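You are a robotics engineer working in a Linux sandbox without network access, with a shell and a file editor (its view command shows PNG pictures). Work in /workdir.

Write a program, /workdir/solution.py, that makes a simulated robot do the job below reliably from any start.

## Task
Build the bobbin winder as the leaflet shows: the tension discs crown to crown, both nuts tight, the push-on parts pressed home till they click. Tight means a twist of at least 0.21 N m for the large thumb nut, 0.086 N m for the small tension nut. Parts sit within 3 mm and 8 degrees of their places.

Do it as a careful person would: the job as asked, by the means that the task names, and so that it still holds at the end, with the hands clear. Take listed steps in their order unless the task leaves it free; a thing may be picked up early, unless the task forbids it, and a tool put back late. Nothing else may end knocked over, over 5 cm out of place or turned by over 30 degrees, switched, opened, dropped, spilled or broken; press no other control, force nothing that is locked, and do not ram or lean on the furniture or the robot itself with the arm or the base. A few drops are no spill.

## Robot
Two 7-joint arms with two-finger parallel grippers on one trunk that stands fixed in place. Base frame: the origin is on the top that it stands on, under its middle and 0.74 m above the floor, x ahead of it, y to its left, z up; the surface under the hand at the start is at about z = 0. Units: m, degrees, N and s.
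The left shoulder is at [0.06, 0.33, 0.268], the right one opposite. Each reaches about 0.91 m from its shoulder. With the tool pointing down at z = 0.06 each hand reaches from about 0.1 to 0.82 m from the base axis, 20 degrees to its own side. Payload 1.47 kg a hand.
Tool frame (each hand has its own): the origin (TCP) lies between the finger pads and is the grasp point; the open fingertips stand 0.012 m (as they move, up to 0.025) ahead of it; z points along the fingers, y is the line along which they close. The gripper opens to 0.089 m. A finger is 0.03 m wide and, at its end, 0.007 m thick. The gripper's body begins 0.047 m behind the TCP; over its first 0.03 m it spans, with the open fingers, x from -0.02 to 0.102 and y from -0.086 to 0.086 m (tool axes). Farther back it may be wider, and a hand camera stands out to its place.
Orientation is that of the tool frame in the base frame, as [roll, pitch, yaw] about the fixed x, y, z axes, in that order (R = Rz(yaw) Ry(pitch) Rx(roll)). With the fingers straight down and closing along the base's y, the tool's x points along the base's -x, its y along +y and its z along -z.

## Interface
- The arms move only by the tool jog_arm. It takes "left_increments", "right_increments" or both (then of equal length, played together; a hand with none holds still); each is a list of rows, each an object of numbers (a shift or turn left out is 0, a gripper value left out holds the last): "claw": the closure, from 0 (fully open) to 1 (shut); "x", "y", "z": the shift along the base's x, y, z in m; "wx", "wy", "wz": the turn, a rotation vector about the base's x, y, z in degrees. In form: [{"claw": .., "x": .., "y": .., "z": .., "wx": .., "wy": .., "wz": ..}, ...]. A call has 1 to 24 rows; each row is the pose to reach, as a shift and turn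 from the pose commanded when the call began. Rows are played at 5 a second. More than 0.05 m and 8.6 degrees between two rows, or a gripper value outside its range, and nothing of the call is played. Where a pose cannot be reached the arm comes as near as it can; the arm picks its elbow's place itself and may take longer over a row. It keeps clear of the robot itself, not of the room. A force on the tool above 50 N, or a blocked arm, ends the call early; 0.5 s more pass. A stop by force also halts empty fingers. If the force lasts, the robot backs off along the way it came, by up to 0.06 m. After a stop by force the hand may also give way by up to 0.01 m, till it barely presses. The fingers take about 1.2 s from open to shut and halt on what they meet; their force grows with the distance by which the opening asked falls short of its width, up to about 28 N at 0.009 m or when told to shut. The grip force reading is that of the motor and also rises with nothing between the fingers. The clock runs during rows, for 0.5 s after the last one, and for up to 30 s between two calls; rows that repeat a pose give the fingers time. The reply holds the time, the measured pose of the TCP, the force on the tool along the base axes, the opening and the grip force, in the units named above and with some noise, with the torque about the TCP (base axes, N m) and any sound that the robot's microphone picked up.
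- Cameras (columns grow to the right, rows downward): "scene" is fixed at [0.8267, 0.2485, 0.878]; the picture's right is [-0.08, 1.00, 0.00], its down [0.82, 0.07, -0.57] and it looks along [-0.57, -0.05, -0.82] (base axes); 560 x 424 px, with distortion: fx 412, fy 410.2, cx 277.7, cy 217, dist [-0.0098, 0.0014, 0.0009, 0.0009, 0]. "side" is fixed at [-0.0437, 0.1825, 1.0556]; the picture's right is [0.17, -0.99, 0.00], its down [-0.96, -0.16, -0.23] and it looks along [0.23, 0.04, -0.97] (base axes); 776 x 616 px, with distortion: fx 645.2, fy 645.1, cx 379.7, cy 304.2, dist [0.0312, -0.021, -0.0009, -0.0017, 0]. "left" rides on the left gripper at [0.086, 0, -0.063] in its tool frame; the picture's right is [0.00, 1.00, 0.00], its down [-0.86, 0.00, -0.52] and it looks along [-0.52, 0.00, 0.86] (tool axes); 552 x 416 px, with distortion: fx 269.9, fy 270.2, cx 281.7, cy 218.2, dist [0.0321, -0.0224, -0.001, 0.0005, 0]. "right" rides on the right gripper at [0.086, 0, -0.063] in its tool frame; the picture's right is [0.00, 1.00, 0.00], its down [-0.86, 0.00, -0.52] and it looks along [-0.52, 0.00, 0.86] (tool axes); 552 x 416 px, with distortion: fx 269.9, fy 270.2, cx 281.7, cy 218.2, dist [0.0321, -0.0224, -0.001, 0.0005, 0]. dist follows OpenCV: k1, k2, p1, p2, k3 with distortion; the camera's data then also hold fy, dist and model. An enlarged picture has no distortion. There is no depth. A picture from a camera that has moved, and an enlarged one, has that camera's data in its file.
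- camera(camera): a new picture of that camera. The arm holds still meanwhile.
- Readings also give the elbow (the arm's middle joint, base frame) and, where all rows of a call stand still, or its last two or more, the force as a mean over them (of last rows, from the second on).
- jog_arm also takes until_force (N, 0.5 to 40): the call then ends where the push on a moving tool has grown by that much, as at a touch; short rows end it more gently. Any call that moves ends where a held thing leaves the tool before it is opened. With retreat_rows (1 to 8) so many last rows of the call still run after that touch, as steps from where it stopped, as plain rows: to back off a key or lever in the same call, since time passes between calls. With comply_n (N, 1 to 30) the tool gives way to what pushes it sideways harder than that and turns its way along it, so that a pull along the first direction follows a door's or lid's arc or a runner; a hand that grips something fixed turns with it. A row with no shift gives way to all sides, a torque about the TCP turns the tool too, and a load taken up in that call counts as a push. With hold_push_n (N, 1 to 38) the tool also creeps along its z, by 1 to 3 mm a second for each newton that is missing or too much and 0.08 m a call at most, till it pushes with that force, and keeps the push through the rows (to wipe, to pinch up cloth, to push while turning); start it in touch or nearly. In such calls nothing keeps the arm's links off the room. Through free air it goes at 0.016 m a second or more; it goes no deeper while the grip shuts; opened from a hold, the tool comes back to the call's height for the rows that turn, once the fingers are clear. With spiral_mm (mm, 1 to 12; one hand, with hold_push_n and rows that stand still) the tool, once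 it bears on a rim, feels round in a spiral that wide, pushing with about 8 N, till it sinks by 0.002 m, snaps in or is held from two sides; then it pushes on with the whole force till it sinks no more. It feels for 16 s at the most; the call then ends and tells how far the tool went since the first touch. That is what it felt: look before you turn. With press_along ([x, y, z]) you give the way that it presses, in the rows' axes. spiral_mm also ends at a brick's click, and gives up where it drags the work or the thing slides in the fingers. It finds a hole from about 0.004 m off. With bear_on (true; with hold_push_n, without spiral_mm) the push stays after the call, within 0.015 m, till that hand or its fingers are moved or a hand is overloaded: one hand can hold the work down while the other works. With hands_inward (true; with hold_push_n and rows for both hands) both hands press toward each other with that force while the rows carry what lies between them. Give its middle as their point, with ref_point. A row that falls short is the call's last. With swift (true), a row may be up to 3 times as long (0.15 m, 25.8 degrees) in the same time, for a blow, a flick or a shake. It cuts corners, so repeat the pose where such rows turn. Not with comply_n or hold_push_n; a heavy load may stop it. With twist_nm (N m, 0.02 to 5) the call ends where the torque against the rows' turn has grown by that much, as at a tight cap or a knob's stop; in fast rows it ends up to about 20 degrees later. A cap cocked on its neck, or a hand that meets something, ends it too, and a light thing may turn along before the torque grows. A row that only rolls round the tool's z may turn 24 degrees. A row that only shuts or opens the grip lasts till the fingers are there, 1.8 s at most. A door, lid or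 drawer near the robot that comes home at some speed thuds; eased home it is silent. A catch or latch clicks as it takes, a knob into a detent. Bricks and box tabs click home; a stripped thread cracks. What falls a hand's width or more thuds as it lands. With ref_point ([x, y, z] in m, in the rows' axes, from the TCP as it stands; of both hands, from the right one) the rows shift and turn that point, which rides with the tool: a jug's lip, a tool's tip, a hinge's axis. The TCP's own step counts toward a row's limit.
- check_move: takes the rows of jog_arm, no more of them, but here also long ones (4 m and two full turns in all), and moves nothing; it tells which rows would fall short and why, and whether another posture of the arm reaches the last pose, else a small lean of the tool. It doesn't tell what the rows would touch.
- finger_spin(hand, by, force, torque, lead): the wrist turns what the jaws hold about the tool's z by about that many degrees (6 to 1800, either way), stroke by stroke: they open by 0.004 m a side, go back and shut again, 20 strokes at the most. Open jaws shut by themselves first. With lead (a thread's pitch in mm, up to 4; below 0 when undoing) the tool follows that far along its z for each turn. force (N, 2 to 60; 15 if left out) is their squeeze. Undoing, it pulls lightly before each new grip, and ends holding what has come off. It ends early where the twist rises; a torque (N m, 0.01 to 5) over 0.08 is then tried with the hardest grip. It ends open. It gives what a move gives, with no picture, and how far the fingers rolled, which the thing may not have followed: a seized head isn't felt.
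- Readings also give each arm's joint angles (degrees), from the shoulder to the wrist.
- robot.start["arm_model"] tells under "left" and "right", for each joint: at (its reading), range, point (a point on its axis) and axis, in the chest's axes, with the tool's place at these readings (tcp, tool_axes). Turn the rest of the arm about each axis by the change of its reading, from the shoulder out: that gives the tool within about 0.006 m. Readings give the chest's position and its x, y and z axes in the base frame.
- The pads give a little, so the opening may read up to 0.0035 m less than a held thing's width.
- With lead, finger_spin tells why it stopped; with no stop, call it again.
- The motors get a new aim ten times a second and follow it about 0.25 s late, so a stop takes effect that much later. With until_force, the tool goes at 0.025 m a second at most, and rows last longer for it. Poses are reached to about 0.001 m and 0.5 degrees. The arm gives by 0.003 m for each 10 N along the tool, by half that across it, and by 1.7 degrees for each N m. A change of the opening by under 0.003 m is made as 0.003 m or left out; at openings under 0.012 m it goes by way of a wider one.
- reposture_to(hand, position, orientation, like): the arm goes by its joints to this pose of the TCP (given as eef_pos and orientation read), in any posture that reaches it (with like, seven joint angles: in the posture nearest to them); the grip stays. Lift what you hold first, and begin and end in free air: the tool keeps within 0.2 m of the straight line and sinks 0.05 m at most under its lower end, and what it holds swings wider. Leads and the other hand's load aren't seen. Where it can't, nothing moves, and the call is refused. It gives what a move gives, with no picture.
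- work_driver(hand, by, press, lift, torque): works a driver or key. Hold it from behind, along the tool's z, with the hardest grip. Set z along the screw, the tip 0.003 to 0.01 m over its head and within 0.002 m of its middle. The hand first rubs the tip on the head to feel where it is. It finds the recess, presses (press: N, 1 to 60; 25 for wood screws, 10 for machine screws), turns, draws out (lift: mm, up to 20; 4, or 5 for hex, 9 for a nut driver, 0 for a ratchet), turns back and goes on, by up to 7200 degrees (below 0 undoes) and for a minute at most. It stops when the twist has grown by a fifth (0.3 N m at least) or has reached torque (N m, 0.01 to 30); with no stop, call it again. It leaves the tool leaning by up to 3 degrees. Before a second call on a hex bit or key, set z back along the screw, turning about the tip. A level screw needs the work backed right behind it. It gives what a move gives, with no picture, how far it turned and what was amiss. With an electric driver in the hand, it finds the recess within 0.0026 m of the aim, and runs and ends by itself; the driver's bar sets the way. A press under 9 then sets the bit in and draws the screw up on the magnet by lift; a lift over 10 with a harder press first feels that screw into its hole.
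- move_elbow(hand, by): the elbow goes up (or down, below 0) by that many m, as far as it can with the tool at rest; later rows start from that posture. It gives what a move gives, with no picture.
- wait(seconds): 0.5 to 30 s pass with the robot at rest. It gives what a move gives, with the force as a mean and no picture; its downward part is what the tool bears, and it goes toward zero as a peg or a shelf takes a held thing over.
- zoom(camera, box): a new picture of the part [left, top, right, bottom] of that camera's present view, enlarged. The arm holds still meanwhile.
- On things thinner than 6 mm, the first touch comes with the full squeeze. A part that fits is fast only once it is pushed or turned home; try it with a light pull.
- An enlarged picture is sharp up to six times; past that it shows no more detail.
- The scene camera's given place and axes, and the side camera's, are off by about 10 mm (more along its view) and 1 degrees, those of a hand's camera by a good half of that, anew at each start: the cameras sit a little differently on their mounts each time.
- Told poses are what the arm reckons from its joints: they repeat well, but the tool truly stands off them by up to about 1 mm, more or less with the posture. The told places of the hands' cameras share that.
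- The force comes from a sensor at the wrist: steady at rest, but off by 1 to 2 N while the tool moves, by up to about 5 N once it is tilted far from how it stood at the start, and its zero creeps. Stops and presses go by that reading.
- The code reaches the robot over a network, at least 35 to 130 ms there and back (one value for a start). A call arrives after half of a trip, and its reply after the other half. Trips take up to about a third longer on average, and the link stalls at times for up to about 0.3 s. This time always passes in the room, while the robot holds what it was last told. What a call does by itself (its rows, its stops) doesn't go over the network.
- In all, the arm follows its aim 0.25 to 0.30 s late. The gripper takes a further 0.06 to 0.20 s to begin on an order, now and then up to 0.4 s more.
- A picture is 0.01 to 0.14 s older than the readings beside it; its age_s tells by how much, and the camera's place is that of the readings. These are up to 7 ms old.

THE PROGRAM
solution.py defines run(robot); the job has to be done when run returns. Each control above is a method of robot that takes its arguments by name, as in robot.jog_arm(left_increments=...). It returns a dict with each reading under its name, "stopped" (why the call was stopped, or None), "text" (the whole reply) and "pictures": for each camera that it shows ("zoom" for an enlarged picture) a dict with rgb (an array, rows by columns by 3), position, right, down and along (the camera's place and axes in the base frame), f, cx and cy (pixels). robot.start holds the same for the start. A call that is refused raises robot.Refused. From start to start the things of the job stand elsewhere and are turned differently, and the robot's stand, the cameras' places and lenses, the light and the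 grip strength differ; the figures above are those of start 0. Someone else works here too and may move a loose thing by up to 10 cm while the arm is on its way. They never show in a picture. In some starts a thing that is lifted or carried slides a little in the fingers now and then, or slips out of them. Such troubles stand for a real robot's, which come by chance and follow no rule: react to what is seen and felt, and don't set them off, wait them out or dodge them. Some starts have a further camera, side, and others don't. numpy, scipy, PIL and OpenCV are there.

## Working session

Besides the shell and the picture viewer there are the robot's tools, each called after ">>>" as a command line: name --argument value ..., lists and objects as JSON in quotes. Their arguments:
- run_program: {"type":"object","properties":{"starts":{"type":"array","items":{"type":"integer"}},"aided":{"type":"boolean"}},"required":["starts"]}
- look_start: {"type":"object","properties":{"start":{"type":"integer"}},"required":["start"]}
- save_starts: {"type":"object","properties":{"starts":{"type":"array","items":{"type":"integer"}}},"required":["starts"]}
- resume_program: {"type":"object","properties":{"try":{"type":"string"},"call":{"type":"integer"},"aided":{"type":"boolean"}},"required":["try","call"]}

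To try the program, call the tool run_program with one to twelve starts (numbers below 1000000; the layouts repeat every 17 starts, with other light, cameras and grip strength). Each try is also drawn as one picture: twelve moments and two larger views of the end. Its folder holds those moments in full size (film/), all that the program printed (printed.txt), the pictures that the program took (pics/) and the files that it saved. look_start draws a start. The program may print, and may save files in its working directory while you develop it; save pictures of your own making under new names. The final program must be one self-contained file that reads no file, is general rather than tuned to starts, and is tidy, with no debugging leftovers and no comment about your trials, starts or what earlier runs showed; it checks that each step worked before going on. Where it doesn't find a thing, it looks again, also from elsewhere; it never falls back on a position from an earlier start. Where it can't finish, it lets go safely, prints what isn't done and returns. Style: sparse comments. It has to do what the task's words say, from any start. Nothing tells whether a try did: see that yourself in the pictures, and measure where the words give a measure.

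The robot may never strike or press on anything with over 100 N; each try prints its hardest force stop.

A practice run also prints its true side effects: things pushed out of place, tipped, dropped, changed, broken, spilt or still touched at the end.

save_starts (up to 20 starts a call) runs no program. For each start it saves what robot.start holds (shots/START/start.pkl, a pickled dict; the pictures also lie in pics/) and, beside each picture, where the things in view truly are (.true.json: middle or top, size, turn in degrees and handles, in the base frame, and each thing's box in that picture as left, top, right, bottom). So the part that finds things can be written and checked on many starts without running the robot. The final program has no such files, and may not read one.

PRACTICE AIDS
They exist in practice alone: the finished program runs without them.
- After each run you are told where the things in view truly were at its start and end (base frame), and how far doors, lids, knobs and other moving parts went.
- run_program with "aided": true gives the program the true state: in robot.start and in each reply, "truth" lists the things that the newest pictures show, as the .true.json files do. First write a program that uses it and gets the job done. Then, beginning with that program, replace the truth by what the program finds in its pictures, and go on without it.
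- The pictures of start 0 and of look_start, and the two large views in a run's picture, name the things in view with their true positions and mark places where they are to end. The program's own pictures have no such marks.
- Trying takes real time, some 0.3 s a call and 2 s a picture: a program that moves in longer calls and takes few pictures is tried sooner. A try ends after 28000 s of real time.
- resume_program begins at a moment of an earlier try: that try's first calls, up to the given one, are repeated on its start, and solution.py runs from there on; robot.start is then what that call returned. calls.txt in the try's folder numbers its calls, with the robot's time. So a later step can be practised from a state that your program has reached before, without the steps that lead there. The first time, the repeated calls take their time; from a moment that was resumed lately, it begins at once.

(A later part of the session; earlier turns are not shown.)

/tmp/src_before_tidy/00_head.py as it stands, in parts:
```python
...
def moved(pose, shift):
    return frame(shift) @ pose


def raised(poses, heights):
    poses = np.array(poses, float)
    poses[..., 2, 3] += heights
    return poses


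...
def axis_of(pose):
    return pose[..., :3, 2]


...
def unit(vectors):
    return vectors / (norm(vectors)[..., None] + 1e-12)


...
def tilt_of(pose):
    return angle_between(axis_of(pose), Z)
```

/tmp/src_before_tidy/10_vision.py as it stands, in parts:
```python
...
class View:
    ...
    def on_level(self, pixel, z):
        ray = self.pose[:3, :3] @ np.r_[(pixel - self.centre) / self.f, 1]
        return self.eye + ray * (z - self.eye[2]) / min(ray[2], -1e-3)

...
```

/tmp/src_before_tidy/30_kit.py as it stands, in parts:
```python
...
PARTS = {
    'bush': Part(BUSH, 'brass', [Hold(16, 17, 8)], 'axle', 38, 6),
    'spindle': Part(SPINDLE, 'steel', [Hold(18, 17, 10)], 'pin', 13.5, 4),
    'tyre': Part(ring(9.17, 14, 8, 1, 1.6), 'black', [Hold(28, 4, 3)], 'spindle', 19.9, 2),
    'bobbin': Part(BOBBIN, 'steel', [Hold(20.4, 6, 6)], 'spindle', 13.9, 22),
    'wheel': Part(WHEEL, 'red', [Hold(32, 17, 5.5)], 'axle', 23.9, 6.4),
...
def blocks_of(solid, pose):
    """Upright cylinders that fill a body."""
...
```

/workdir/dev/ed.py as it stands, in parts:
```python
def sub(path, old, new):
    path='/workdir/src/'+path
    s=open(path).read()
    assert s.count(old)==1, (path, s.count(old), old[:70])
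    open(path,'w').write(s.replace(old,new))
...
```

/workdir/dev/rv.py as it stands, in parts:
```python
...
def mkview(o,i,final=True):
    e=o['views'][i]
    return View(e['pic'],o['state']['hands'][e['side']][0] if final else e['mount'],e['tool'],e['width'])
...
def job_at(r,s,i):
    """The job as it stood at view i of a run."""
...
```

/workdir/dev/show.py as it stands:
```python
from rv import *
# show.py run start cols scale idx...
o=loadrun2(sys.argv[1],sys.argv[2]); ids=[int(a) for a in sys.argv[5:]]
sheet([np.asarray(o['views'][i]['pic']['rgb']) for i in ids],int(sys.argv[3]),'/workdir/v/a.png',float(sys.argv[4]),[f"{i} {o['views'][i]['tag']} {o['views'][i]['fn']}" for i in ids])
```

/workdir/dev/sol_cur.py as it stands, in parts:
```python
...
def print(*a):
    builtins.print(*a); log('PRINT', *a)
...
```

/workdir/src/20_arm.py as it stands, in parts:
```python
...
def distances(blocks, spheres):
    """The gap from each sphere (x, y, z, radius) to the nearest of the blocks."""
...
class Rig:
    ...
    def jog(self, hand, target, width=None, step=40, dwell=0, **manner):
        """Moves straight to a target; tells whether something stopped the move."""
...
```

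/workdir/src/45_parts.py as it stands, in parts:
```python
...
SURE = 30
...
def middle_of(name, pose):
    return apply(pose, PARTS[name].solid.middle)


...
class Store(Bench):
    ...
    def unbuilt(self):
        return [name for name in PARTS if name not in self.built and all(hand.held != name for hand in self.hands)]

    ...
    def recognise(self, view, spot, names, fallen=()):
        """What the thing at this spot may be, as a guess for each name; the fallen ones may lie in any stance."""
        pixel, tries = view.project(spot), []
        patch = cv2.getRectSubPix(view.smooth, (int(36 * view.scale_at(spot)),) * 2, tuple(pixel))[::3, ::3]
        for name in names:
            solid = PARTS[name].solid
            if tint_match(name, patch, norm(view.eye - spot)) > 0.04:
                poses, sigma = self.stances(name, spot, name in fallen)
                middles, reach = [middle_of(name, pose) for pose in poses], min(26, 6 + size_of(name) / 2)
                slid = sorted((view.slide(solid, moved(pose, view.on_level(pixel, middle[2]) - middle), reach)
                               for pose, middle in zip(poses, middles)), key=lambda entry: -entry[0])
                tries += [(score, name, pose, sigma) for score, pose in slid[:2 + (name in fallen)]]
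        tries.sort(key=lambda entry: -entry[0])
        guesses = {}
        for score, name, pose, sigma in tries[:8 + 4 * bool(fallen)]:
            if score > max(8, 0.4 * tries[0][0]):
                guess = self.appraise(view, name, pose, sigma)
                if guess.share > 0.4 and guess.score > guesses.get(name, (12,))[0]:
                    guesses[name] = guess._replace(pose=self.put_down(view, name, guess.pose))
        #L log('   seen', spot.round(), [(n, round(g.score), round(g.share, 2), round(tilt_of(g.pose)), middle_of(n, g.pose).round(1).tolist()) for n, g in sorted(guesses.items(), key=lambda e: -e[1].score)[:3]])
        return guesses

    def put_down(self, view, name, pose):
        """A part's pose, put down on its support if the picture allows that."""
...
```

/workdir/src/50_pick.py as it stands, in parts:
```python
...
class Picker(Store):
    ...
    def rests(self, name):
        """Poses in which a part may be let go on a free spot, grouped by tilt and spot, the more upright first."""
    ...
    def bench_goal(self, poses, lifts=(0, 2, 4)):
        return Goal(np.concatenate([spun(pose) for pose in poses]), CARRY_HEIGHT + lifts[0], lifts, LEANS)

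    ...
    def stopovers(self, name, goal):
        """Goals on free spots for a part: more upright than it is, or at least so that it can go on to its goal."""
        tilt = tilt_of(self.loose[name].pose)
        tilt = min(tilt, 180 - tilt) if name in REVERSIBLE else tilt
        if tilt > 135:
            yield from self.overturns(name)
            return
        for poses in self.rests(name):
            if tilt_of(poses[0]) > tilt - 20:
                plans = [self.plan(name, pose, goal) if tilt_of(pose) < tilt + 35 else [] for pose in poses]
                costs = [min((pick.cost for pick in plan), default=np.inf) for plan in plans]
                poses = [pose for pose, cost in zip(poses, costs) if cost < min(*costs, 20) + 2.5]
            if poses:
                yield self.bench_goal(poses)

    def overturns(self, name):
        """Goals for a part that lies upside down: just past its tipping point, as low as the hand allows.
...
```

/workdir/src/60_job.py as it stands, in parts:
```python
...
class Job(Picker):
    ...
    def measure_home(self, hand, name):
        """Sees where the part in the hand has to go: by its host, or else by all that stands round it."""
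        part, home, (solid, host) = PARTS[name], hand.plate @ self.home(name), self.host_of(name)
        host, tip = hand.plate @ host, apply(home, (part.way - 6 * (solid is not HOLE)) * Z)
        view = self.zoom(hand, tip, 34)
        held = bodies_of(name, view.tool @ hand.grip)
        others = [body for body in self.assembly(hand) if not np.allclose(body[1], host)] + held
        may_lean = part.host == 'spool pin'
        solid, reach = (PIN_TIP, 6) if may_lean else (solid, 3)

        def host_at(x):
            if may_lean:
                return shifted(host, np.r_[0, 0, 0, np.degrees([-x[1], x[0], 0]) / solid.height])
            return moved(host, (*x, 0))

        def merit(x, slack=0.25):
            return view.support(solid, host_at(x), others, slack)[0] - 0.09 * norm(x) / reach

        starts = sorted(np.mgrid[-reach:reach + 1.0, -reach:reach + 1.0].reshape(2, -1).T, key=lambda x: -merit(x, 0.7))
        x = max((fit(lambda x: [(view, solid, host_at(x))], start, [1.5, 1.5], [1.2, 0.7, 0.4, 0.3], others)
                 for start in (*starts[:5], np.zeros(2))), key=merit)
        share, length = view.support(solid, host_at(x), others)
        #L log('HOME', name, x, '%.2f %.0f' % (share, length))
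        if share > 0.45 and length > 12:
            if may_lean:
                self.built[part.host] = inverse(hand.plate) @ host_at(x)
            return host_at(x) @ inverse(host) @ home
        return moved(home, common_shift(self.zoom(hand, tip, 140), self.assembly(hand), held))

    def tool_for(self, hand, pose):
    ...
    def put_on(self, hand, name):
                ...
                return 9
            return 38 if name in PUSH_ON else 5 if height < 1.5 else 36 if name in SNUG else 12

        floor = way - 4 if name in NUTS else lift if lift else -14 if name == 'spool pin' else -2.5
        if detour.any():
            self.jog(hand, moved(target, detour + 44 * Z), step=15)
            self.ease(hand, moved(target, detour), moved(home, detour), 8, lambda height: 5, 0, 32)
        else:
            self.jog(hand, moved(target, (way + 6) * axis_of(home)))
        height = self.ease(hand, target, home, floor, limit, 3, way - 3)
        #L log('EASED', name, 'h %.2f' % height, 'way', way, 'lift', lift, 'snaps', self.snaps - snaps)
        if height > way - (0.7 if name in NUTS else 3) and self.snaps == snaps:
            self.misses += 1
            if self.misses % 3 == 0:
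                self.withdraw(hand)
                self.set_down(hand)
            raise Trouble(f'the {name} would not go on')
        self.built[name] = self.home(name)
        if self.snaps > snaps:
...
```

```bash
cd /workdir; cat > /tmp/e.py <<'EOF'
from ed import *
sub('45_parts.py', """        return guesses

    def put_down""", """        sight = np.c_[np.linspace(view.on_level(pixel, 0), view.on_level(pixel, 90), 60), np.zeros(60)]
        gaps = {name: distances(blocks_of(PARTS[name].solid, guesses[name].pose), sight).min() for name in guesses}
        nearest = min((gaps[name] for name in guesses if guesses[name].score > 0.7 * SURE), default=np.inf)
        return {name: guesses[name] for name in guesses if gaps[name] < max(nearest, 0) + 3}

    def put_down""")
sub('50_pick.py', """        if tilt > 135:
            yield from self.overturns(name)
            return
        for poses in self.rests(name):
""", """        if tilt > 135:
            yield from (self.bench_goal(poses) for poses in self.rests(name) if tilt_of(poses[0]) > tilt - 110)
            yield from self.overturns(name)
            return
        for poses in self.rests(name):
""")
sub('60_job.py', """        if share > 0.45 and length > 12:
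            if may_lean:
""", """        if share > 0.45 and length > 12:
            sight = unit(tip - view.eye)
            if abs(sight[2]) < 0.4:  # a level view tells nothing about the distance
                x = x - unit(sight[:2]) * (unit(sight[:2]) @ x)
            if may_lean:
""")
sub('60_job.py', """        else:
            self.jog(hand, moved(target, (way + 6) * axis_of(home)))
""", """        elif self.jog(hand, moved(target, (way + 6) * axis_of(home)), step=5, until_force=6):
            self.jog(hand, raised(hand.aim, 4))
""")
EOF
cd dev; PYTHONPATH=. python3 /tmp/e.py; cd ..; ./build.sh dev/trace.py
dev/sec.sh 39 47 spring 220 | grep -E 'view|seen|MISHAP' | grep -v 'seen.*\[\]' | grep -B1 -E 'seen|MISHAP' | head -60; cat dev/load.py
```

```text
2304 solution.py
 view 369 right at [275. -64. 19.] 37.620000000000005
 seen [275. -64. 19.] [('spring', 66, np.float64(0.83), 0, [274.8, -63.6, 19.1])]
 view 370 right at [275. -63. 19.] 36.2
PRINT MISHAP 2052.0 the spring was dropped
--
 view 372 right at [281. 20. 20.] 80
 seen [281. 20. 20.] [('spool pin', 72, np.float64(0.58), 0, [290.2, 9.1, 35.1]), ('spring', 24, np.float64(0.48), 90, [275.0, 16.3, 18.3])]
--
 view 388 right at [285. 13. 20.] 80
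 seen [285. 13. 20.] [('spring', 35, np.float64(0.62), 90, [273.2, 16.7, 18.3])]
--
 view 391 right at [ 324. -171. 8.] 80
 seen [ 324. -171. 8.] [('upper disc', 53, np.float64(0.74), 0, [330.6, -168.3, 2.5])]
--
 view 399 right at [273. 17. 18.] 37.620000000000005
 seen [273. 17. 18.] [('spool pin', 37, np.float64(0.61), 0, [290.1, 9.6, 35.1]), ('spring', 37, np.float64(0.63), 90, [272.8, 17.3, 18.3])]
PRINT MISHAP 2074.2 the spring is not where it was
--
 view 416 right at [278. 22. 20.] 80
 seen [278. 22. 20.] [('spool pin', 115, np.float64(0.75), 0, [289.8, 9.3, 35.1]), ('spring', 29, np.float64(0.55), 90, [273.3, 15.9, 18.3])]
--
 view 425 right at [302. 29. 20.] 80
 seen [302. 29. 20.] [('spool pin', 117, np.float64(0.76), 0, [289.8, 9.2, 35.1])]
--
 view 450 right at [153. 216. 8.] 80
 seen [153. 216. 8.] [('spring', 13, np.float64(0.41), 85, [160.0, 202.7, 6.4])]
--
 view 457 right at [61. 36. 8.] 80
 seen [61. 36. 8.] [('spring', 15, np.float64(0.44), 90, [56.2, 31.1, 6.3])]
--
 view 487 left at [276. 280. 20.] 80
 seen [276. 280. 20.] [('spring', 12, np.float64(0.4), 89, [276.6, 287.8, 18.6])]
--
 view 560 left at [282. 19. 20.] 80
 seen [282. 19. 20.] [('spool pin', 108, np.float64(0.73), 0, [290.2, 9.1, 35.1]), ('spring', 35, np.float64(0.6), 90, [275.3, 17.3, 18.3])]
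 view 561 left at [346. 67. 8.] 80
 seen [346. 67. 8.] [('spool', 108, np.float64(0.54), 0, [323.8, 71.3, 27.7])]
--
 view 582 left at [277. 20. 20.] 80
 seen [277. 20. 20.] [('spool pin', 100, np.float64(0.74), 0, [290.6, 9.7, 35.1]), ('spring', 22, np.float64(0.49), 90, [273.6, 17.0, 18.3])]
--
 view 593 left at [237. -98. 20.] 80
 seen [237. -98. 20.] [('upper disc', 21, np.float64(0.49), 28, [236.2, -99.6, 17.8])]
--
 view 600 left at [277. 288. 19.] 37.620000000000005
PRINT MISHAP 2255.3 the spring is not where it was
--
 view 602 left at [233. 212. 20.] 80
 seen [233. 212. 20.] [('spring', 18, np.float64(0.46), 90, [226.6, 207.2, 18.3])]
--
 view 605 left at [275. 235. 20.] 80
 seen [275. 235. 20.] [('spring', 16, np.float64(0.46), 97, [259.8, 241.6, 18.7])]
--
 view 624 left at [345. 67. 8.] 80
 seen [345. 67. 8.] [('spool', 159, np.float64(0.87), 0, [323.8, 71.5, 27.7])]
--
 view 730 left at [219. 193. 20.] 80
 seen [219. 193. 20.] [('spring', 16, np.float64(0.45), 90, [227.8, 196.0, 18.3])]
--
 view 739 left at [227. 207. 18.] 37.620000000000005
import glob,sys,pickle,json,time,os
sys.path.insert(0,'/workdir')
from sheet import sheet
exec(compile(''.join(open(f).read() for f in sorted(glob.glob('/workdir/src/[0-9]*.py'))),'solution.py','exec'))
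np.set_printoptions(precision=2,suppress=True,linewidth=160)
def shot(i): return pickle.load(open(f'/workdir/shots/{i}/start.pkl','rb'))
def truth(i):
    out=[]
    for f in sorted(glob.glob(f'/workdir/shots/{i}/pics/*.true.json')):
        for t in json.load(open(f))['things']:
            if not any(o['name']==t['name'] and o['centre']==t['centre'] for o in out): out.append(t)
    return out
def draw(view,bodies,im=None,col=(0,255,0)):
    im=view.rgb.astype(np.uint8).copy() if im is None else im
    for s,p in bodies:
        for u in view.outline(s,p,[(a,b) for a,b in bodies if b is not p])[1]:
            cv2.circle(im,(int(u[0]*16),int(u[1]*16)),8,col,-1,cv2.LINE_AA,4)
    return im
```

```bash
cd /workdir/dev; cat > t_nb.py <<'EOF'
from rv import *
for i,spot,names,fallen in [(372,[281,20,20],None,['spring']),(388,[285,13,20],['spring'],['spring']),(399,[273,17,18],None,['spring']),(416,[278,22,20],None,['spring']),(425,[302,29,20],None,['spring']),(560,[282,19,20],None,['spring']),(582,[277,20,20],None,['spring']),(561,[346,67,8],None,['spring'])]:
    o,j,h=job_at(39,47,i); v=mkview(o,i)
    g=j.recognise(v,np.array(spot,float),names or j.unbuilt(),fallen)
    print(i,[(n,round(x.score),middle_of(n,x.pose).round(1).tolist()) for n,x in g.items()])
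EOF
OMP_NUM_THREADS=1 python3 t_nb.py; python3 show.py 39 47 2 1 372 399 416 560
```

```text
372 [('spring', 33, [274.0, 16.4, 18.3])]
388 [('spring', 32, [274.2, 16.6, 18.3])]
399 [('spring', 35, [272.8, 17.3, 18.3])]
416 [('spring', 31, [273.6, 15.6, 18.3])]
425 [('spool pin', 117, [289.8, 9.3, 35.1])]
560 [('spring', 30, [274.9, 16.7, 18.3])]
582 [('spring', 24, [273.6, 17.0, 18.3])]
561 [('spool', 108, [323.8, 71.3, 27.7])]
```

View /workdir/v/a.png

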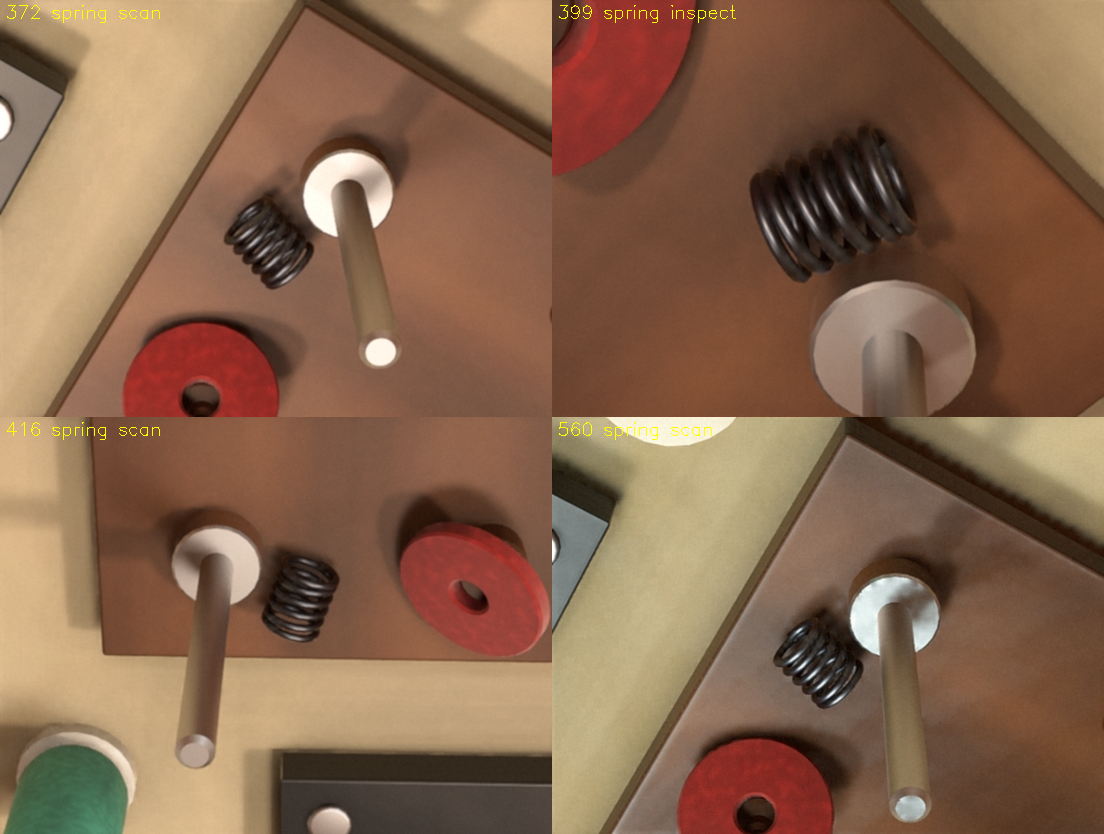

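>>> run_program --starts '[61,62]'

```text
start 61: the program ran to its end; ended at 1418 s after 932 calls; force stops 0; side effects: none; picture: runs/043_start61/film.png
truly, at the start (base frame, m): axle bush middle [0.166, 0.522, 0.012], turned -34.0 degrees; drive wheel middle [0.3, 0.392, 0.013], turned 81.0 degrees; flat washer middle [0.23, 0.01, 0.021], turned -90.0 degrees; bobbin spindle middle [0.358, 0.212, 0.018], turned -67.0 degrees; steel bobbin middle [0.143, 0.248, 0.006], turned -29.0 degrees; tension disc middle [0.23, -0.045, 0.022], turned -90.0 degrees; tension disc middle [0.23, -0.1, 0.022], turned -90.0 degrees; tension spring middle [0.319, -0.037, 0.019], turned -73.0 degrees; felt pad middle [0.285, 0.01, 0.022], turned -90.0 degrees; mint thread spool middle [0.064, 0.145, 0.028], turned 70.0 degrees; large thumb nut middle [0.163, 0.451, 0.008], turned -128.0 degrees; crank knob middle [0.232, 0.512, 0.01], turned 39.0 degrees; rubber tyre middle [0.285, -0.1, 0.024], turned -90.0 degrees; small tension nut middle [0.407, 0.487, 0.006], turned 125.0 degrees; guide post middle [0.523, -0.007, 0.007], turned 158.0 degrees; spool pin middle [0.34, 0.01, 0.047], turned -90.0 degrees
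truly, at the end (base frame, m): drive wheel middle [0.265, 0.27, 0.032], turned -91.0 degrees; flat washer middle [0.265, 0.27, 0.043], turned -91.0 degrees; bobbin spindle middle [0.265, 0.201, 0.034], turned -67.0 degrees; steel bobbin middle [0.265, 0.201, 0.044], turned -66.0 degrees; tension disc middle [0.233, 0.148, 0.026], turned -101.0 degrees; tension disc middle [0.233, 0.148, 0.03], turned -98.0 degrees; tension spring middle [0.232, 0.148, 0.039], turned -29.0 degrees; felt pad middle [0.276, 0.095, 0.022], turned -84.0 degrees; mint thread spool middle [0.276, 0.094, 0.052], turned 31.0 degrees; large thumb nut middle [0.265, 0.27, 0.052], turned -168.0 degrees; crank knob middle [0.264, 0.227, 0.044], turned -100.0 degrees; rubber tyre middle [0.265, 0.201, 0.022], turned -105.0 degrees; small tension nut middle [0.233, 0.148, 0.052], turned -65.0 degrees; guide post middle [0.3, 0.148, 0.025], turned 40.0 degrees; spool pin middle [0.277, 0.094, 0.047], turned -78.0 degrees; spool stopper middle [0.277, 0.094, 0.087], turned -37.0 degrees
The bobbin winder is built.
t 1417.9 cpu 215

start 62: the program ran to its end; ended at 1325 s after 846 calls; force stops 0; side effects: none; picture: runs/043_start62/film.png
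truly, at the start (base frame, m): axle bush middle [0.308, 0.417, 0.012], turned 93.0 degrees; drive wheel middle [0.386, 0.307, 0.013], turned -142.0 degrees; flat washer middle [0.23, 0.01, 0.021], turned -90.0 degrees; bobbin spindle middle [0.394, 0.116, 0.018], turned 39.0 degrees; steel bobbin middle [0.348, 0.421, 0.006], turned -44.0 degrees; tension disc middle [0.23, -0.045, 0.022], turned -90.0 degrees; tension disc middle [0.23, -0.1, 0.022], turned -90.0 degrees; tension spring middle [0.273, -0.044, 0.019], turned -92.0 degrees; felt pad middle [0.285, 0.01, 0.022], turned -90.0 degrees; mint thread spool middle [0.139, -0.133, 0.028], turned 146.0 degrees; large thumb nut middle [0.175, 0.515, 0.008], turned -167.0 degrees; crank knob middle [0.089, 0.21, 0.01], turned 57.0 degrees; rubber tyre middle [0.319, -0.101, 0.016], turned -91.0 degrees; small tension nut middle [0.205, 0.371, 0.006], turned 54.0 degrees; guide post middle [0.17, 0.169, 0.007], turned 56.0 degrees; spool pin middle [0.34, 0.01, 0.047], turned -90.0 degrees
truly, at the end (base frame, m): axle bush middle [0.265, 0.27, 0.03], turned -32.0 degrees; drive wheel middle [0.265, 0.27, 0.031], turned -88.0 degrees; flat washer middle [0.265, 0.27, 0.043], turned -39.0 degrees; bobbin spindle middle [0.265, 0.201, 0.034], turned 65.0 degrees; steel bobbin middle [0.266, 0.201, 0.044], turned -47.0 degrees; tension disc middle [0.233, 0.148, 0.026], turned -52.0 degrees; tension disc middle [0.233, 0.148, 0.03], turned -33.0 degrees; tension spring middle [0.233, 0.148, 0.039], turned -118.0 degrees; felt pad middle [0.277, 0.095, 0.022], turned -75.0 degrees; mint thread spool middle [0.277, 0.094, 0.052], turned 162.0 degrees; large thumb nut middle [0.265, 0.27, 0.052], turned 64.0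 degrees; crank knob middle [0.266, 0.228, 0.045], turned -89.0 degrees; rubber tyre middle [0.265, 0.201, 0.022], turned -17.0 degrees; small tension nut middle [0.233, 0.148, 0.052], turned -9.0 degrees; guide post middle [0.3, 0.148, 0.025], turned -32.0 degrees; spool pin middle [0.277, 0.095, 0.047], turned -76.0 degrees
The bobbin winder is built.
t 1325.2 cpu 174
```

>>> run_program --starts '[63,64,65,66,67,68,69,70,71,72,73,74]'

```text
start 63: the program ran to its end; ended at 1331 s after 849 calls; force stops 0; side effects: none; picture: runs/044_start63/film.png
truly, at the start (base frame, m): axle bush middle [0.301, 0.418, 0.012], turned -139.0 degrees; drive wheel middle [0.422, 0.084, 0.013], turned -68.0 degrees; flat washer middle [0.17, 0.057, 0.021], turned -135.0 degrees; bobbin spindle middle [0.187, 0.191, 0.018], turned -11.0 degrees; steel bobbin middle [0.31, 0.25, 0.006], turned -14.0 degrees; tension disc middle [0.131, 0.018, 0.022], turned -135.0 degrees; tension disc middle [0.092, -0.021, 0.022], turned -135.0 degrees; tension spring middle [0.156, -0.023, 0.019], turned -145.0 degrees; felt pad middle [0.209, 0.018, 0.022], turned -135.0 degrees; mint thread spool middle [0.278, -0.078, 0.028], turned 154.0 degrees; large thumb nut middle [0.517, 0.303, 0.008], turned -140.0 degrees; crank knob middle [0.264, 0.273, 0.01], turned -94.0 degrees; rubber tyre middle [0.131, -0.06, 0.024], turned -135.0 degrees; small tension nut middle [0.576, 0.213, 0.006], turned 1.0 degrees; guide post middle [0.37, -0.026, 0.007], turned 121.0 degrees; spool pin middle [0.247, -0.021, 0.047], turned -135.0 degrees
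truly, at the end (base frame, m): axle bush middle [0.378, 0.216, 0.03], turned 121.0 degrees; drive wheel middle [0.378, 0.216, 0.031], turned -135.0 degrees; flat washer middle [0.378, 0.216, 0.043], turned -55.0 degrees; bobbin spindle middle [0.329, 0.167, 0.034], turned -25.0 degrees; steel bobbin middle [0.329, 0.166, 0.044], turned -40.0 degrees; tension disc middle [0.269, 0.152, 0.026], turned -81.0 degrees; tension disc middle [0.269, 0.152, 0.03], turned -131.0 degrees; tension spring middle [0.268, 0.152, 0.039], turned -144.0 degrees; felt pad middle [0.263, 0.084, 0.022], turned -126.0 degrees; mint thread spool middle [0.263, 0.084, 0.052], turned 147.0 degrees; large thumb nut middle [0.378, 0.216, 0.052], turned 175.0 degrees; crank knob middle [0.348, 0.186, 0.044], turned -135.0 degrees; rubber tyre middle [0.329, 0.167, 0.022], turned -43.0 degrees; small tension nut middle [0.269, 0.152, 0.052], turned -117.0 degrees; guide post middle [0.317, 0.105, 0.025], turned -92.0 degrees; spool pin middle [0.263, 0.084, 0.047], turned -101.0 degrees
MISHAP 138.7 the fingers missed the bush
The bobbin winder is built.
t 1330.4 cpu 124

start 64: the program ran to its end; ended at 1449 s after 892 calls; force stops 0; side effects: none; picture: runs/044_start64/film.png
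truly, at the start (base frame, m): axle bush middle [0.358, 0.186, 0.012], turned -108.0 degrees; drive wheel middle [0.304, 0.4, 0.013], turned 160.0 degrees; flat washer middle [0.18, 0.01, 0.021], turned -90.0 degrees; bobbin spindle middle [0.339, 0.242, 0.018], turned 180.0 degrees; steel bobbin middle [0.303, 0.541, 0.006], turned 52.0 degrees; tension disc middle [0.18, -0.045, 0.022], turned -90.0 degrees; tension disc middle [0.18, -0.1, 0.022], turned -90.0 degrees; tension spring middle [0.275, -0.063, 0.019], turned -84.0 degrees; felt pad middle [0.235, 0.01, 0.022], turned -90.0 degrees; mint thread spool middle [0.324, 0.072, 0.028], turned -125.0 degrees; large thumb nut middle [0.108, 0.103, 0.008], turned -20.0 degrees; crank knob middle [0.08, 0.477, 0.01], turned -89.0 degrees; rubber tyre middle [0.235, -0.1, 0.024], turned -90.0 degrees; small tension nut middle [0.111, 0.186, 0.006], turned 59.0 degrees; guide post middle [0.38, 0.121, 0.007], turned -14.0 degrees; spool pin middle [0.29, 0.01, 0.047], turned -90.0 degrees
truly, at the end (base frame, m): axle bush middle [0.215, 0.27, 0.03], turned -80.0 degrees; drive wheel middle [0.215, 0.27, 0.032], turned -91.0 degrees; flat washer middle [0.216, 0.27, 0.043], turned -88.0 degrees; bobbin spindle middle [0.215, 0.201, 0.034], turned 179.0 degrees; steel bobbin middle [0.215, 0.201, 0.044], turned -52.0 degrees; tension disc middle [0.183, 0.148, 0.026], turned -47.0 degrees; tension disc middle [0.183, 0.148, 0.03], turned -39.0 degrees; tension spring middle [0.183, 0.148, 0.039], turned -82.0 degrees; felt pad middle [0.227, 0.094, 0.022], turned -91.0 degrees; mint thread spool middle [0.227, 0.094, 0.052], turned -116.0 degrees; large thumb nut middle [0.215, 0.27, 0.052], turned -46.0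 degrees; crank knob middle [0.214, 0.227, 0.044], turned -89.0 degrees; rubber tyre middle [0.215, 0.201, 0.022], turned -101.0 degrees; small tension nut middle [0.183, 0.148, 0.052], turned -89.0 degrees; guide post middle [0.25, 0.148, 0.025], turned -176.0 degrees; spool pin middle [0.227, 0.095, 0.047], turned -72.0 degrees
MISHAP 386.3 the fingers missed the wheel
The bobbin winder is built.
t 1449.0 cpu 245

start 65: the program ran to its end; ended at 1941 s after 1155 calls; force stops 0; side effects: none; picture: runs/044_start65/film.png
truly, at the start (base frame, m): axle bush middle [0.542, 0.489, 0.012], turned 58.0 degrees; drive wheel middle [0.722, 0.265, 0.013], turned -159.0 degrees; flat washer middle [0.17, 0.057, 0.021], turned -135.0 degrees; bobbin spindle middle [0.582, 0.349, 0.018], turned -119.0 degrees; steel bobbin middle [0.439, 0.305, 0.006], turned 84.0 degrees; tension disc middle [0.131, 0.018, 0.022], turned -135.0 degrees; tension disc middle [0.092, -0.021, 0.022], turned -135.0 degrees; tension spring middle [0.162, -0.008, 0.019], turned -130.0 degrees; felt pad middle [0.209, 0.018, 0.022], turned -135.0 degrees; mint thread spool middle [0.143, -0.194, 0.028], turned 89.0 degrees; large thumb nut middle [0.241, 0.218, 0.008], turned 16.0 degrees; crank knob middle [0.536, 0.278, 0.01], turned -76.0 degrees; rubber tyre middle [0.131, -0.06, 0.024], turned -135.0 degrees; small tension nut middle [0.329, 0.451, 0.006], turned 25.0 degrees; guide post middle [0.323, 0.025, 0.007], turned -134.0 degrees; spool pin middle [0.247, -0.021, 0.047], turned -135.0 degrees
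truly, at the end (base frame, m): axle bush middle [0.378, 0.216, 0.03], turned 16.0 degrees; drive wheel middle [0.378, 0.216, 0.032], turned -134.0 degrees; flat washer middle [0.379, 0.216, 0.043], turned 149.0 degrees; bobbin spindle middle [0.329, 0.166, 0.034], turned -116.0 degrees; steel bobbin middle [0.329, 0.166, 0.044], turned 73.0 degrees; tension disc middle [0.27, 0.152, 0.026], turned -73.0 degrees; tension disc middle [0.269, 0.152, 0.03], turned -127.0 degrees; tension spring middle [0.269, 0.152, 0.039], turned -79.0 degrees; felt pad middle [0.263, 0.083, 0.022], turned -114.0 degrees; mint thread spool middle [0.263, 0.083, 0.052], turned 84.0 degrees; large thumb nut middle [0.378, 0.216, 0.052], turned 5.0 degrees; crank knob middle [0.348, 0.186, 0.044], turned 46.0 degrees; rubber tyre middle [0.329, 0.166, 0.022], turned -139.0 degrees; small tension nut middle [0.269, 0.152, 0.052], turned -174.0 degrees; guide post middle [0.317, 0.105, 0.025], turned -108.0 degrees; spool pin middle [0.263, 0.083, 0.047], turned -114.0 degrees
MISHAP 465.7 the large nut slipped out of the fingers
MISHAP 594.9 the fingers missed the large nut
MISHAP 917.8 the large nut is not in its place
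MISHAP 1674.4 the guide post cannot be put on as it was held
The bobbin winder is built.
t 1941.1 cpu 383

start 66: the program ran to its end; ended at 1189 s after 791 calls; force stops 0; side effects: none; picture: runs/044_start66/film.png
truly, at the start (base frame, m): axle bush middle [0.477, 0.108, 0.012], turned -117.0 degrees; drive wheel middle [0.552, 0.252, 0.013], turned -154.0 degrees; flat washer middle [0.169, 0.056, 0.021], turned -138.0 degrees; bobbin spindle middle [0.178, 0.173, 0.018], turned -25.0 degrees; steel bobbin middle [0.327, 0.32, 0.006], turned 128.0 degrees; tension disc middle [0.131, 0.018, 0.022], turned -135.0 degrees; tension disc middle [0.092, -0.021, 0.022], turned -135.0 degrees; tension spring middle [0.149, -0.024, 0.019], turned -142.0 degrees; felt pad middle [0.209, 0.018, 0.022], turned -135.0 degrees; mint thread spool middle [0.284, -0.133, 0.028], turned -49.0 degrees; large thumb nut middle [0.374, 0.339, 0.008], turned -50.0 degrees; crank knob middle [0.221, 0.307, 0.01], turned -102.0 degrees; rubber tyre middle [0.131, -0.06, 0.024], turned -135.0 degrees; small tension nut middle [0.596, 0.416, 0.006], turned -4.0 degrees; guide post middle [0.45, 0.132, 0.007], turned -125.0 degrees; spool pin middle [0.247, -0.021, 0.047], turned -135.0 degrees
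truly, at the end (base frame, m): axle bush middle [0.378, 0.216, 0.03], turned -130.0 degrees; drive wheel middle [0.378, 0.215, 0.031], turned -135.0 degrees; flat washer middle [0.378, 0.216, 0.043], turned -103.0 degrees; bobbin spindle middle [0.329, 0.167, 0.034], turned -57.0 degrees; steel bobbin middle [0.329, 0.167, 0.044], turned 80.0 degrees; tension disc middle [0.269, 0.152, 0.026], turned -112.0 degrees; tension disc middle [0.269, 0.152, 0.03], turned -128.0 degrees; tension spring middle [0.269, 0.153, 0.039], turned -73.0 degrees; felt pad middle [0.263, 0.083, 0.022], turned -123.0 degrees; mint thread spool middle [0.263, 0.084, 0.052], turned -9.0 degrees; large thumb nut middle [0.378, 0.216, 0.052], turned -74.0 degrees; crank knob middle [0.348, 0.185, 0.044], turned -135.0 degrees; rubber tyre middle [0.329, 0.167, 0.022], turned -119.0 degrees; small tension nut middle [0.269, 0.152, 0.052], turned 63.0 degrees; guide post middle [0.317, 0.105, 0.025], turned 11.0 degrees; spool pin middle [0.263, 0.083, 0.047], turned -128.0 degrees
MISHAP 1096.8 the spool is not where it was
The bobbin winder is built.
t 1188.7 cpu 119

start 67: the program ran to its end; ended at 1232 s after 822 calls; force stops 0; side effects: none; picture: runs/044_start67/film.png
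truly, at the start (base frame, m): axle bush middle [0.485, 0.296, 0.012], turned 95.0 degrees; drive wheel middle [0.555, 0.202, 0.013], turned -128.0 degrees; flat washer middle [0.17, 0.057, 0.021], turned -135.0 degrees; bobbin spindle middle [0.46, 0.344, 0.018], turned 123.0 degrees; steel bobbin middle [0.545, 0.338, 0.006], turned -126.0 degrees; tension disc middle [0.131, 0.018, 0.022], turned -135.0 degrees; tension disc middle [0.092, -0.021, 0.022], turned -135.0 degrees; tension spring middle [0.163, -0.033, 0.019], turned -129.0 degrees; felt pad middle [0.209, 0.018, 0.022], turned -135.0 degrees; mint thread spool middle [0.454, 0.065, 0.028], turned -2.0 degrees; large thumb nut middle [0.681, 0.33, 0.008], turned 74.0 degrees; crank knob middle [0.258, 0.284, 0.01], turned 97.0 degrees; rubber tyre middle [0.131, -0.06, 0.024], turned -135.0 degrees; small tension nut middle [0.311, 0.307, 0.006], turned 153.0 degrees; guide post middle [0.373, 0.098, 0.007], turned 17.0 degrees; spool pin middle [0.247, -0.021, 0.047], turned -135.0 degrees
truly, at the end (base frame, m): axle bush middle [0.378, 0.216, 0.03], turned 66.0 degrees; drive wheel middle [0.378, 0.215, 0.032], turned -133.0 degrees; flat washer middle [0.378, 0.215, 0.043], turned -122.0 degrees; bobbin spindle middle [0.329, 0.167, 0.034], turned 122.0 degrees; steel bobbin middle [0.329, 0.167, 0.044], turned -131.0 degrees; tension disc middle [0.269, 0.152, 0.026], turned -67.0 degrees; tension disc middle [0.269, 0.152, 0.03], turned -132.0 degrees; tension spring middle [0.269, 0.153, 0.039], turned -78.0 degrees; felt pad middle [0.263, 0.083, 0.022], turned -132.0 degrees; mint thread spool middle [0.261, 0.083, 0.052], turned -45.0 degrees; large thumb nut middle [0.378, 0.216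, 0.052], turned 23.0 degrees; crank knob middle [0.349, 0.184, 0.044], turned 42.0 degrees; rubber tyre middle [0.329, 0.167, 0.022], turned -54.0 degrees; small tension nut middle [0.269, 0.152, 0.052], turned -70.0 degrees; guide post middle [0.317, 0.105, 0.025], turned -91.0 degrees; spool pin middle [0.262, 0.083, 0.047], turned -120.0 degrees
The bobbin winder is built.
t 1232.4 cpu 124

start 68: the program ran to its end; ended at 1409 s after 898 calls; force stops 0; side effects: none; picture: runs/044_start68/film.png
truly, at the start (base frame, m): axle bush middle [0.32, 0.433, 0.012], turned 97.0 degrees; drive wheel middle [0.618, 0.34, 0.013], turned 71.0 degrees; flat washer middle [0.17, 0.057, 0.021], turned -135.0 degrees; bobbin spindle middle [0.436, 0.312, 0.018], turned 147.0 degrees; steel bobbin middle [0.408, 0.418, 0.006], turned -159.0 degrees; tension disc middle [0.131, 0.018, 0.022], turned -135.0 degrees; tension disc middle [0.092, -0.021, 0.022], turned -135.0 degrees; tension spring middle [0.19, -0.014, 0.018], turned -65.0 degrees; felt pad middle [0.209, 0.018, 0.022], turned -135.0 degrees; mint thread spool middle [0.039, -0.155, 0.028], turned 16.0 degrees; large thumb nut middle [0.251, 0.348, 0.008], turned -65.0 degrees; crank knob middle [0.495, 0.156, 0.01], turned -21.0 degrees; rubber tyre middle [0.131, -0.06, 0.024], turned -135.0 degrees; small tension nut middle [0.507, 0.491, 0.006], turned 167.0 degrees; guide post middle [0.308, 0.027, 0.007], turned -25.0 degrees; spool pin middle [0.247, -0.021, 0.047], turned -135.0 degrees
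truly, at the end (base frame, m): drive wheel middle [0.378, 0.216, 0.031], turned -136.0 degrees; flat washer middle [0.378, 0.215, 0.043], turned -43.0 degrees; bobbin spindle middle [0.329, 0.167, 0.034], turned 121.0 degrees; steel bobbin middle [0.329, 0.167, 0.044], turned 162.0 degrees; tension disc middle [0.269, 0.152, 0.026], turned -106.0 degrees; tension disc middle [0.27, 0.152, 0.03], turned -127.0 degrees; tension spring middle [0.27, 0.152, 0.039], turned -13.0 degrees; felt pad middle [0.263, 0.083, 0.022], turned -119.0 degrees; mint thread spool middle [0.262, 0.084, 0.052], turned 81.0 degrees; large thumb nut middle [0.378, 0.216, 0.052], turned -111.0 degrees; crank knob middle [0.348, 0.186, 0.044], turned 44.0 degrees; rubber tyre middle [0.329, 0.167, 0.022], turned -59.0 degrees; small tension nut middle [0.269, 0.152, 0.052], turned 42.0 degrees; guide post middle [0.317, 0.105, 0.025], turned 136.0 degrees; spool pin middle [0.263, 0.084, 0.047], turned -106.0 degrees; spool stopper middle [0.262, 0.084, 0.087], turned -145.0 degrees
MISHAP 189.2 the fingers missed the bush
The bobbin winder is built.
t 1409.0 cpu 193

start 69: the simulator could not run this start; take another

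start 70: the program ran to its end; ended at 1310 s after 857 calls; force stops 0; side effects: none; picture: runs/044_start70/film.png
truly, at the start (base frame, m): axle bush middle [0.324, 0.274, 0.012], turned -140.0 degrees; drive wheel middle [0.463, 0.489, 0.013], turned 48.0 degrees; flat washer middle [0.17, 0.057, 0.021], turned -135.0 degrees; bobbin spindle middle [0.397, 0.308, 0.018], turned -60.0 degrees; steel bobbin middle [0.445, 0.179, 0.006], turned 146.0 degrees; tension disc middle [0.131, 0.018, 0.022], turned -135.0 degrees; tension disc middle [0.092, -0.021, 0.022], turned -135.0 degrees; tension spring middle [0.166, -0.01, 0.019], turned -153.0 degrees; felt pad middle [0.209, 0.018, 0.022], turned -135.0 degrees; mint thread spool middle [0.106, 0.188, 0.028], turned -52.0 degrees; large thumb nut middle [0.259, 0.266, 0.008], turned 44.0 degrees; crank knob middle [0.458, 0.26, 0.01], turned -78.0 degrees; rubber tyre middle [0.131, -0.06, 0.024], turned -135.0 degrees; small tension nut middle [0.558, 0.156, 0.006], turned -51.0 degrees; guide post middle [0.052, -0.124, 0.007], turned 85.0 degrees; spool pin middle [0.247, -0.021, 0.047], turned -135.0 degrees
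truly, at the end (base frame, m): axle bush middle [0.378, 0.216, 0.03], turned -150.0 degrees; drive wheel middle [0.378, 0.216, 0.032], turned -135.0 degrees; flat washer middle [0.378, 0.216, 0.043], turned -42.0 degrees; bobbin spindle middle [0.329, 0.167, 0.034], turned -68.0 degrees; steel bobbin middle [0.329, 0.167, 0.044], turned 153.0 degrees; tension disc middle [0.27, 0.152, 0.026], turned -109.0 degrees; tension disc middle [0.269, 0.152, 0.03], turned -180.0 degrees; tension spring middle [0.269, 0.153, 0.039], turned -167.0 degrees; felt pad middle [0.263, 0.083, 0.022], turned -125.0 degrees; mint thread spool middle [0.262, 0.083, 0.052], turned -80.0 degrees; large thumb nut middle [0.378, 0.216, 0.052], turned 36.0 degrees; crank knob middle [0.348, 0.186, 0.044], turned -131.0 degrees; rubber tyre middle [0.329, 0.167, 0.022], turned -48.0 degrees; small tension nut middle [0.269, 0.152, 0.052], turned -124.0 degrees; guide post middle [0.317, 0.105, 0.025], turned -82.0 degrees; spool pin middle [0.263, 0.083, 0.047], turned -111.0 degrees
The bobbin winder is built.
t 1310.0 cpu 176

start 71: the program ran to its end; ended at 1310 s after 892 calls; force stops 0; side effects: none; picture: runs/044_start71/film.png
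truly, at the start (base frame, m): axle bush middle [0.418, 0.122, 0.012], turned 162.0 degrees; drive wheel middle [0.417, 0.393, 0.013], turned -12.0 degrees; flat washer middle [0.28, 0.01, 0.021], turned -90.0 degrees; bobbin spindle middle [0.445, 0.254, 0.018], turned 60.0 degrees; steel bobbin middle [0.501, 0.179, 0.006], turned -55.0 degrees; tension disc middle [0.28, -0.045, 0.022], turned -90.0 degrees; tension disc middle [0.28, -0.1, 0.022], turned -90.0 degrees; tension spring middle [0.324, -0.058, 0.019], turned -79.0 degrees; felt pad middle [0.335, 0.01, 0.022], turned -90.0 degrees; mint thread spool middle [0.489, 0.089, 0.028], turned 119.0 degrees; large thumb nut middle [0.281, 0.552, 0.008], turned -81.0 degrees; crank knob middle [0.174, 0.341, 0.01], turned -138.0 degrees; rubber tyre middle [0.335, -0.1, 0.024], turned -90.0 degrees; small tension nut middle [0.322, 0.416, 0.006], turned -7.0 degrees; guide post middle [0.459, -0.041, 0.007], turned 17.0 degrees; spool pin middle [0.39, 0.01, 0.047], turned -90.0 degrees
truly, at the end (base frame, m): axle bush middle [0.315, 0.27, 0.03], turned -160.0 degrees; drive wheel middle [0.315, 0.27, 0.031], turned -90.0 degrees; flat washer middle [0.315, 0.271, 0.043], turned -63.0 degrees; bobbin spindle middle [0.315, 0.201, 0.034], turned 33.0 degrees; steel bobbin middle [0.315, 0.201, 0.044], turned -53.0 degrees; tension disc middle [0.283, 0.148, 0.026], turned -90.0 degrees; tension disc middle [0.283, 0.148, 0.03], turned -114.0 degrees; tension spring middle [0.284, 0.148, 0.039], turned -27.0 degrees; felt pad middle [0.327, 0.095, 0.022], turned -79.0 degrees; mint thread spool middle [0.327, 0.096, 0.052], turned 128.0 degrees; large thumb nut middle [0.315, 0.27, 0.052], turned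 -81.0 degrees; crank knob middle [0.314, 0.228, 0.044], turned -103.0 degrees; rubber tyre middle [0.315, 0.201, 0.022], turned -30.0 degrees; small tension nut middle [0.283, 0.148, 0.052], turned 89.0 degrees; guide post middle [0.35, 0.148, 0.025], turned -136.0 degrees; spool pin middle [0.327, 0.095, 0.047], turned -71.0 degrees
The bobbin winder is built.
t 1309.5 cpu 190

start 72: the program ran to its end; ended at 2193 s after 1775 calls; force stops 0; side effects: none; picture: runs/044_start72/film.png
truly, at the start (base frame, m): axle bush middle [0.188, 0.417, 0.012], turned -44.0 degrees; drive wheel middle [0.237, 0.133, 0.013], turned 10.0 degrees; flat washer middle [0.08, -0.04, 0.021], turned -90.0 degrees; bobbin spindle middle [0.006, 0.115, 0.018], turned -132.0 degrees; steel bobbin middle [0.239, 0.412, 0.006], turned -69.0 degrees; tension disc middle [0.08, -0.095, 0.022], turned -90.0 degrees; tension disc middle [0.08, -0.15, 0.022], turned -90.0 degrees; tension spring middle [0.161, -0.103, 0.019], turned -89.0 degrees; felt pad middle [0.135, -0.04, 0.022], turned -90.0 degrees; mint thread spool middle [0.29, -0.027, 0.028], turned -35.0 degrees; large thumb nut middle [-0.029, 0.277, 0.008], turned 19.0 degrees; crank knob middle [0.074, 0.455, 0.01], turned -31.0 degrees; rubber tyre middle [0.135, -0.15, 0.024], turned -90.0 degrees; small tension nut middle [0.261, 0.302, 0.006], turned -55.0 degrees; guide post middle [-0.048, -0.14, 0.007], turned 50.0 degrees; spool pin middle [0.19, -0.04, 0.047], turned -90.0 degrees
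truly, at the end (base frame, m): axle bush middle [0.115, 0.22, 0.03], turned 49.0 degrees; drive wheel middle [0.115, 0.22, 0.031], turned 66.0 degrees; flat washer middle [0.115, 0.22, 0.043], turned -23.0 degrees; bobbin spindle middle [0.115, 0.151, 0.034], turned -175.0 degrees; steel bobbin middle [0.115, 0.151, 0.044], turned -170.0 degrees; tension disc middle [0.08, -0.095, 0.022], turned -90.0 degrees; tension disc middle [0.08, -0.15, 0.022], turned -90.0 degrees; tension spring middle [0.161, -0.103, 0.019], turned -89.0 degrees; felt pad middle [0.135, -0.04, 0.022], turned -90.0 degrees; mint thread spool middle [0.29, -0.027, 0.028], turned -35.0 degrees; large thumb nut middle [0.115, 0.22, 0.052], turned 141.0 degrees; crank knob middle [0.133, 0.259, 0.046], turned -26.0 degrees; rubber tyre middle [0.115, 0.151, 0.022], turned -37.0 degrees; small tension nut middle [0.261, 0.302, 0.006], turned -55.0 degrees; guide post middle [-0.048, -0.14, 0.007], turned 50.0 degrees; spool pin middle [0.19, -0.04, 0.047], turned -90.0 degrees
MISHAP 262.1 the tyre is not where it was
MISHAP 290.2 the tyre is not where it was
MISHAP 300.0 the tyre is not where it was
MISHAP 317.8 the tyre is not where it was
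MISHAP 355.8 the tyre is not where it was
On its bush the wheel cannot pass the arm's foot, so the bush comes off and goes in after it.
MISHAP 566.1 the wheel slipped out of the fingers
MISHAP 616.2 the wheel cannot be put on as it was held
MISHAP 657.8 the wheel cannot be put on as it was held
MISHAP 1531.2 no hand gets over the knob
MISHAP 1583.8 no hand gets over the knob
MISHAP 1631.4 no hand gets over the knob
MISHAP 1674.5 no hand gets over the knob
MISHAP 1718.6 no hand gets over the knob
MISHAP 1764.4 no hand gets over the knob
MISHAP 1811.3 no hand gets over the knob
MISHAP 1856.2 no hand gets over the knob
MISHAP 1907.0 no hand gets over the knob
MISHAP 1955.4 no hand gets over the knob
MISHAP 2000.6 no hand gets over the knob
MISHAP 2037.7 no hand gets over the knob
MISHAP 2095.3 no hand gets over the knob
MISHAP 2140.6 no hand gets over the knob
MISHAP 2185.3 no hand gets over the knob
Stopped: no hand gets over the knob. Not done: knob, lower disc, upper disc, spring, small nut, guide post, spool pin, felt, spool, stopper
t 2193.0 cpu 362

start 73: the simulator could not run this start; take another

start 74: the program ran to its end; ended at 1311 s after 872 calls; force stops 0; side effects: none; picture: runs/044_start74/film.png
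truly, at the start (base frame, m): axle bush middle [0.399, 0.599, 0.012], turned -72.0 degrees; drive wheel middle [0.414, 0.415, 0.013], turned 57.0 degrees; flat washer middle [0.28, 0.01, 0.021], turned -90.0 degrees; bobbin spindle middle [0.45, 0.198, 0.018], turned -92.0 degrees; steel bobbin middle [0.227, 0.256, 0.006], turned 124.0 degrees; tension disc middle [0.28, -0.045, 0.022], turned -90.0 degrees; tension disc middle [0.28, -0.1, 0.022], turned -90.0 degrees; tension spring middle [0.341, -0.062, 0.019], turned -98.0 degrees; felt pad middle [0.335, 0.01, 0.022], turned -90.0 degrees; mint thread spool middle [0.131, 0.095, 0.028], turned 139.0 degrees; large thumb nut middle [0.198, 0.176, 0.008], turned -39.0 degrees; crank knob middle [0.263, 0.375, 0.01], turned -100.0 degrees; rubber tyre middle [0.335, -0.1, 0.024], turned -90.0 degrees; small tension nut middle [0.255, 0.488, 0.006], turned -124.0 degrees; guide post middle [0.213, 0.12, 0.007], turned 79.0 degrees; spool pin middle [0.39, 0.01, 0.047], turned -90.0 degrees
truly, at the end (base frame, m): axle bush middle [0.315, 0.27, 0.03], turned -79.0 degrees; drive wheel middle [0.315, 0.27, 0.031], turned -90.0 degrees; flat washer middle [0.315, 0.27, 0.043], turned -74.0 degrees; bobbin spindle middle [0.315, 0.201, 0.034], turned -81.0 degrees; steel bobbin middle [0.315, 0.201, 0.044], turned 67.0 degrees; tension disc middle [0.283, 0.148, 0.026], turned -101.0 degrees; tension disc middle [0.283, 0.148, 0.03], turned -108.0 degrees; tension spring middle [0.283, 0.148, 0.039], turned -122.0 degrees; felt pad middle [0.327, 0.095, 0.022], turned -77.0 degrees; mint thread spool middle [0.328, 0.095, 0.052], turned 143.0 degrees; large thumb nut middle [0.315, 0.27, 0.052], turned -35.0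 degrees; crank knob middle [0.314, 0.228, 0.045], turned -91.0 degrees; rubber tyre middle [0.315, 0.201, 0.022], turned -65.0 degrees; small tension nut middle [0.283, 0.148, 0.052], turned 83.0 degrees; guide post middle [0.35, 0.148, 0.025], turned -40.0 degrees; spool pin middle [0.327, 0.095, 0.047], turned -83.0 degrees
The bobbin winder is built.
t 1310.8 cpu 186
```

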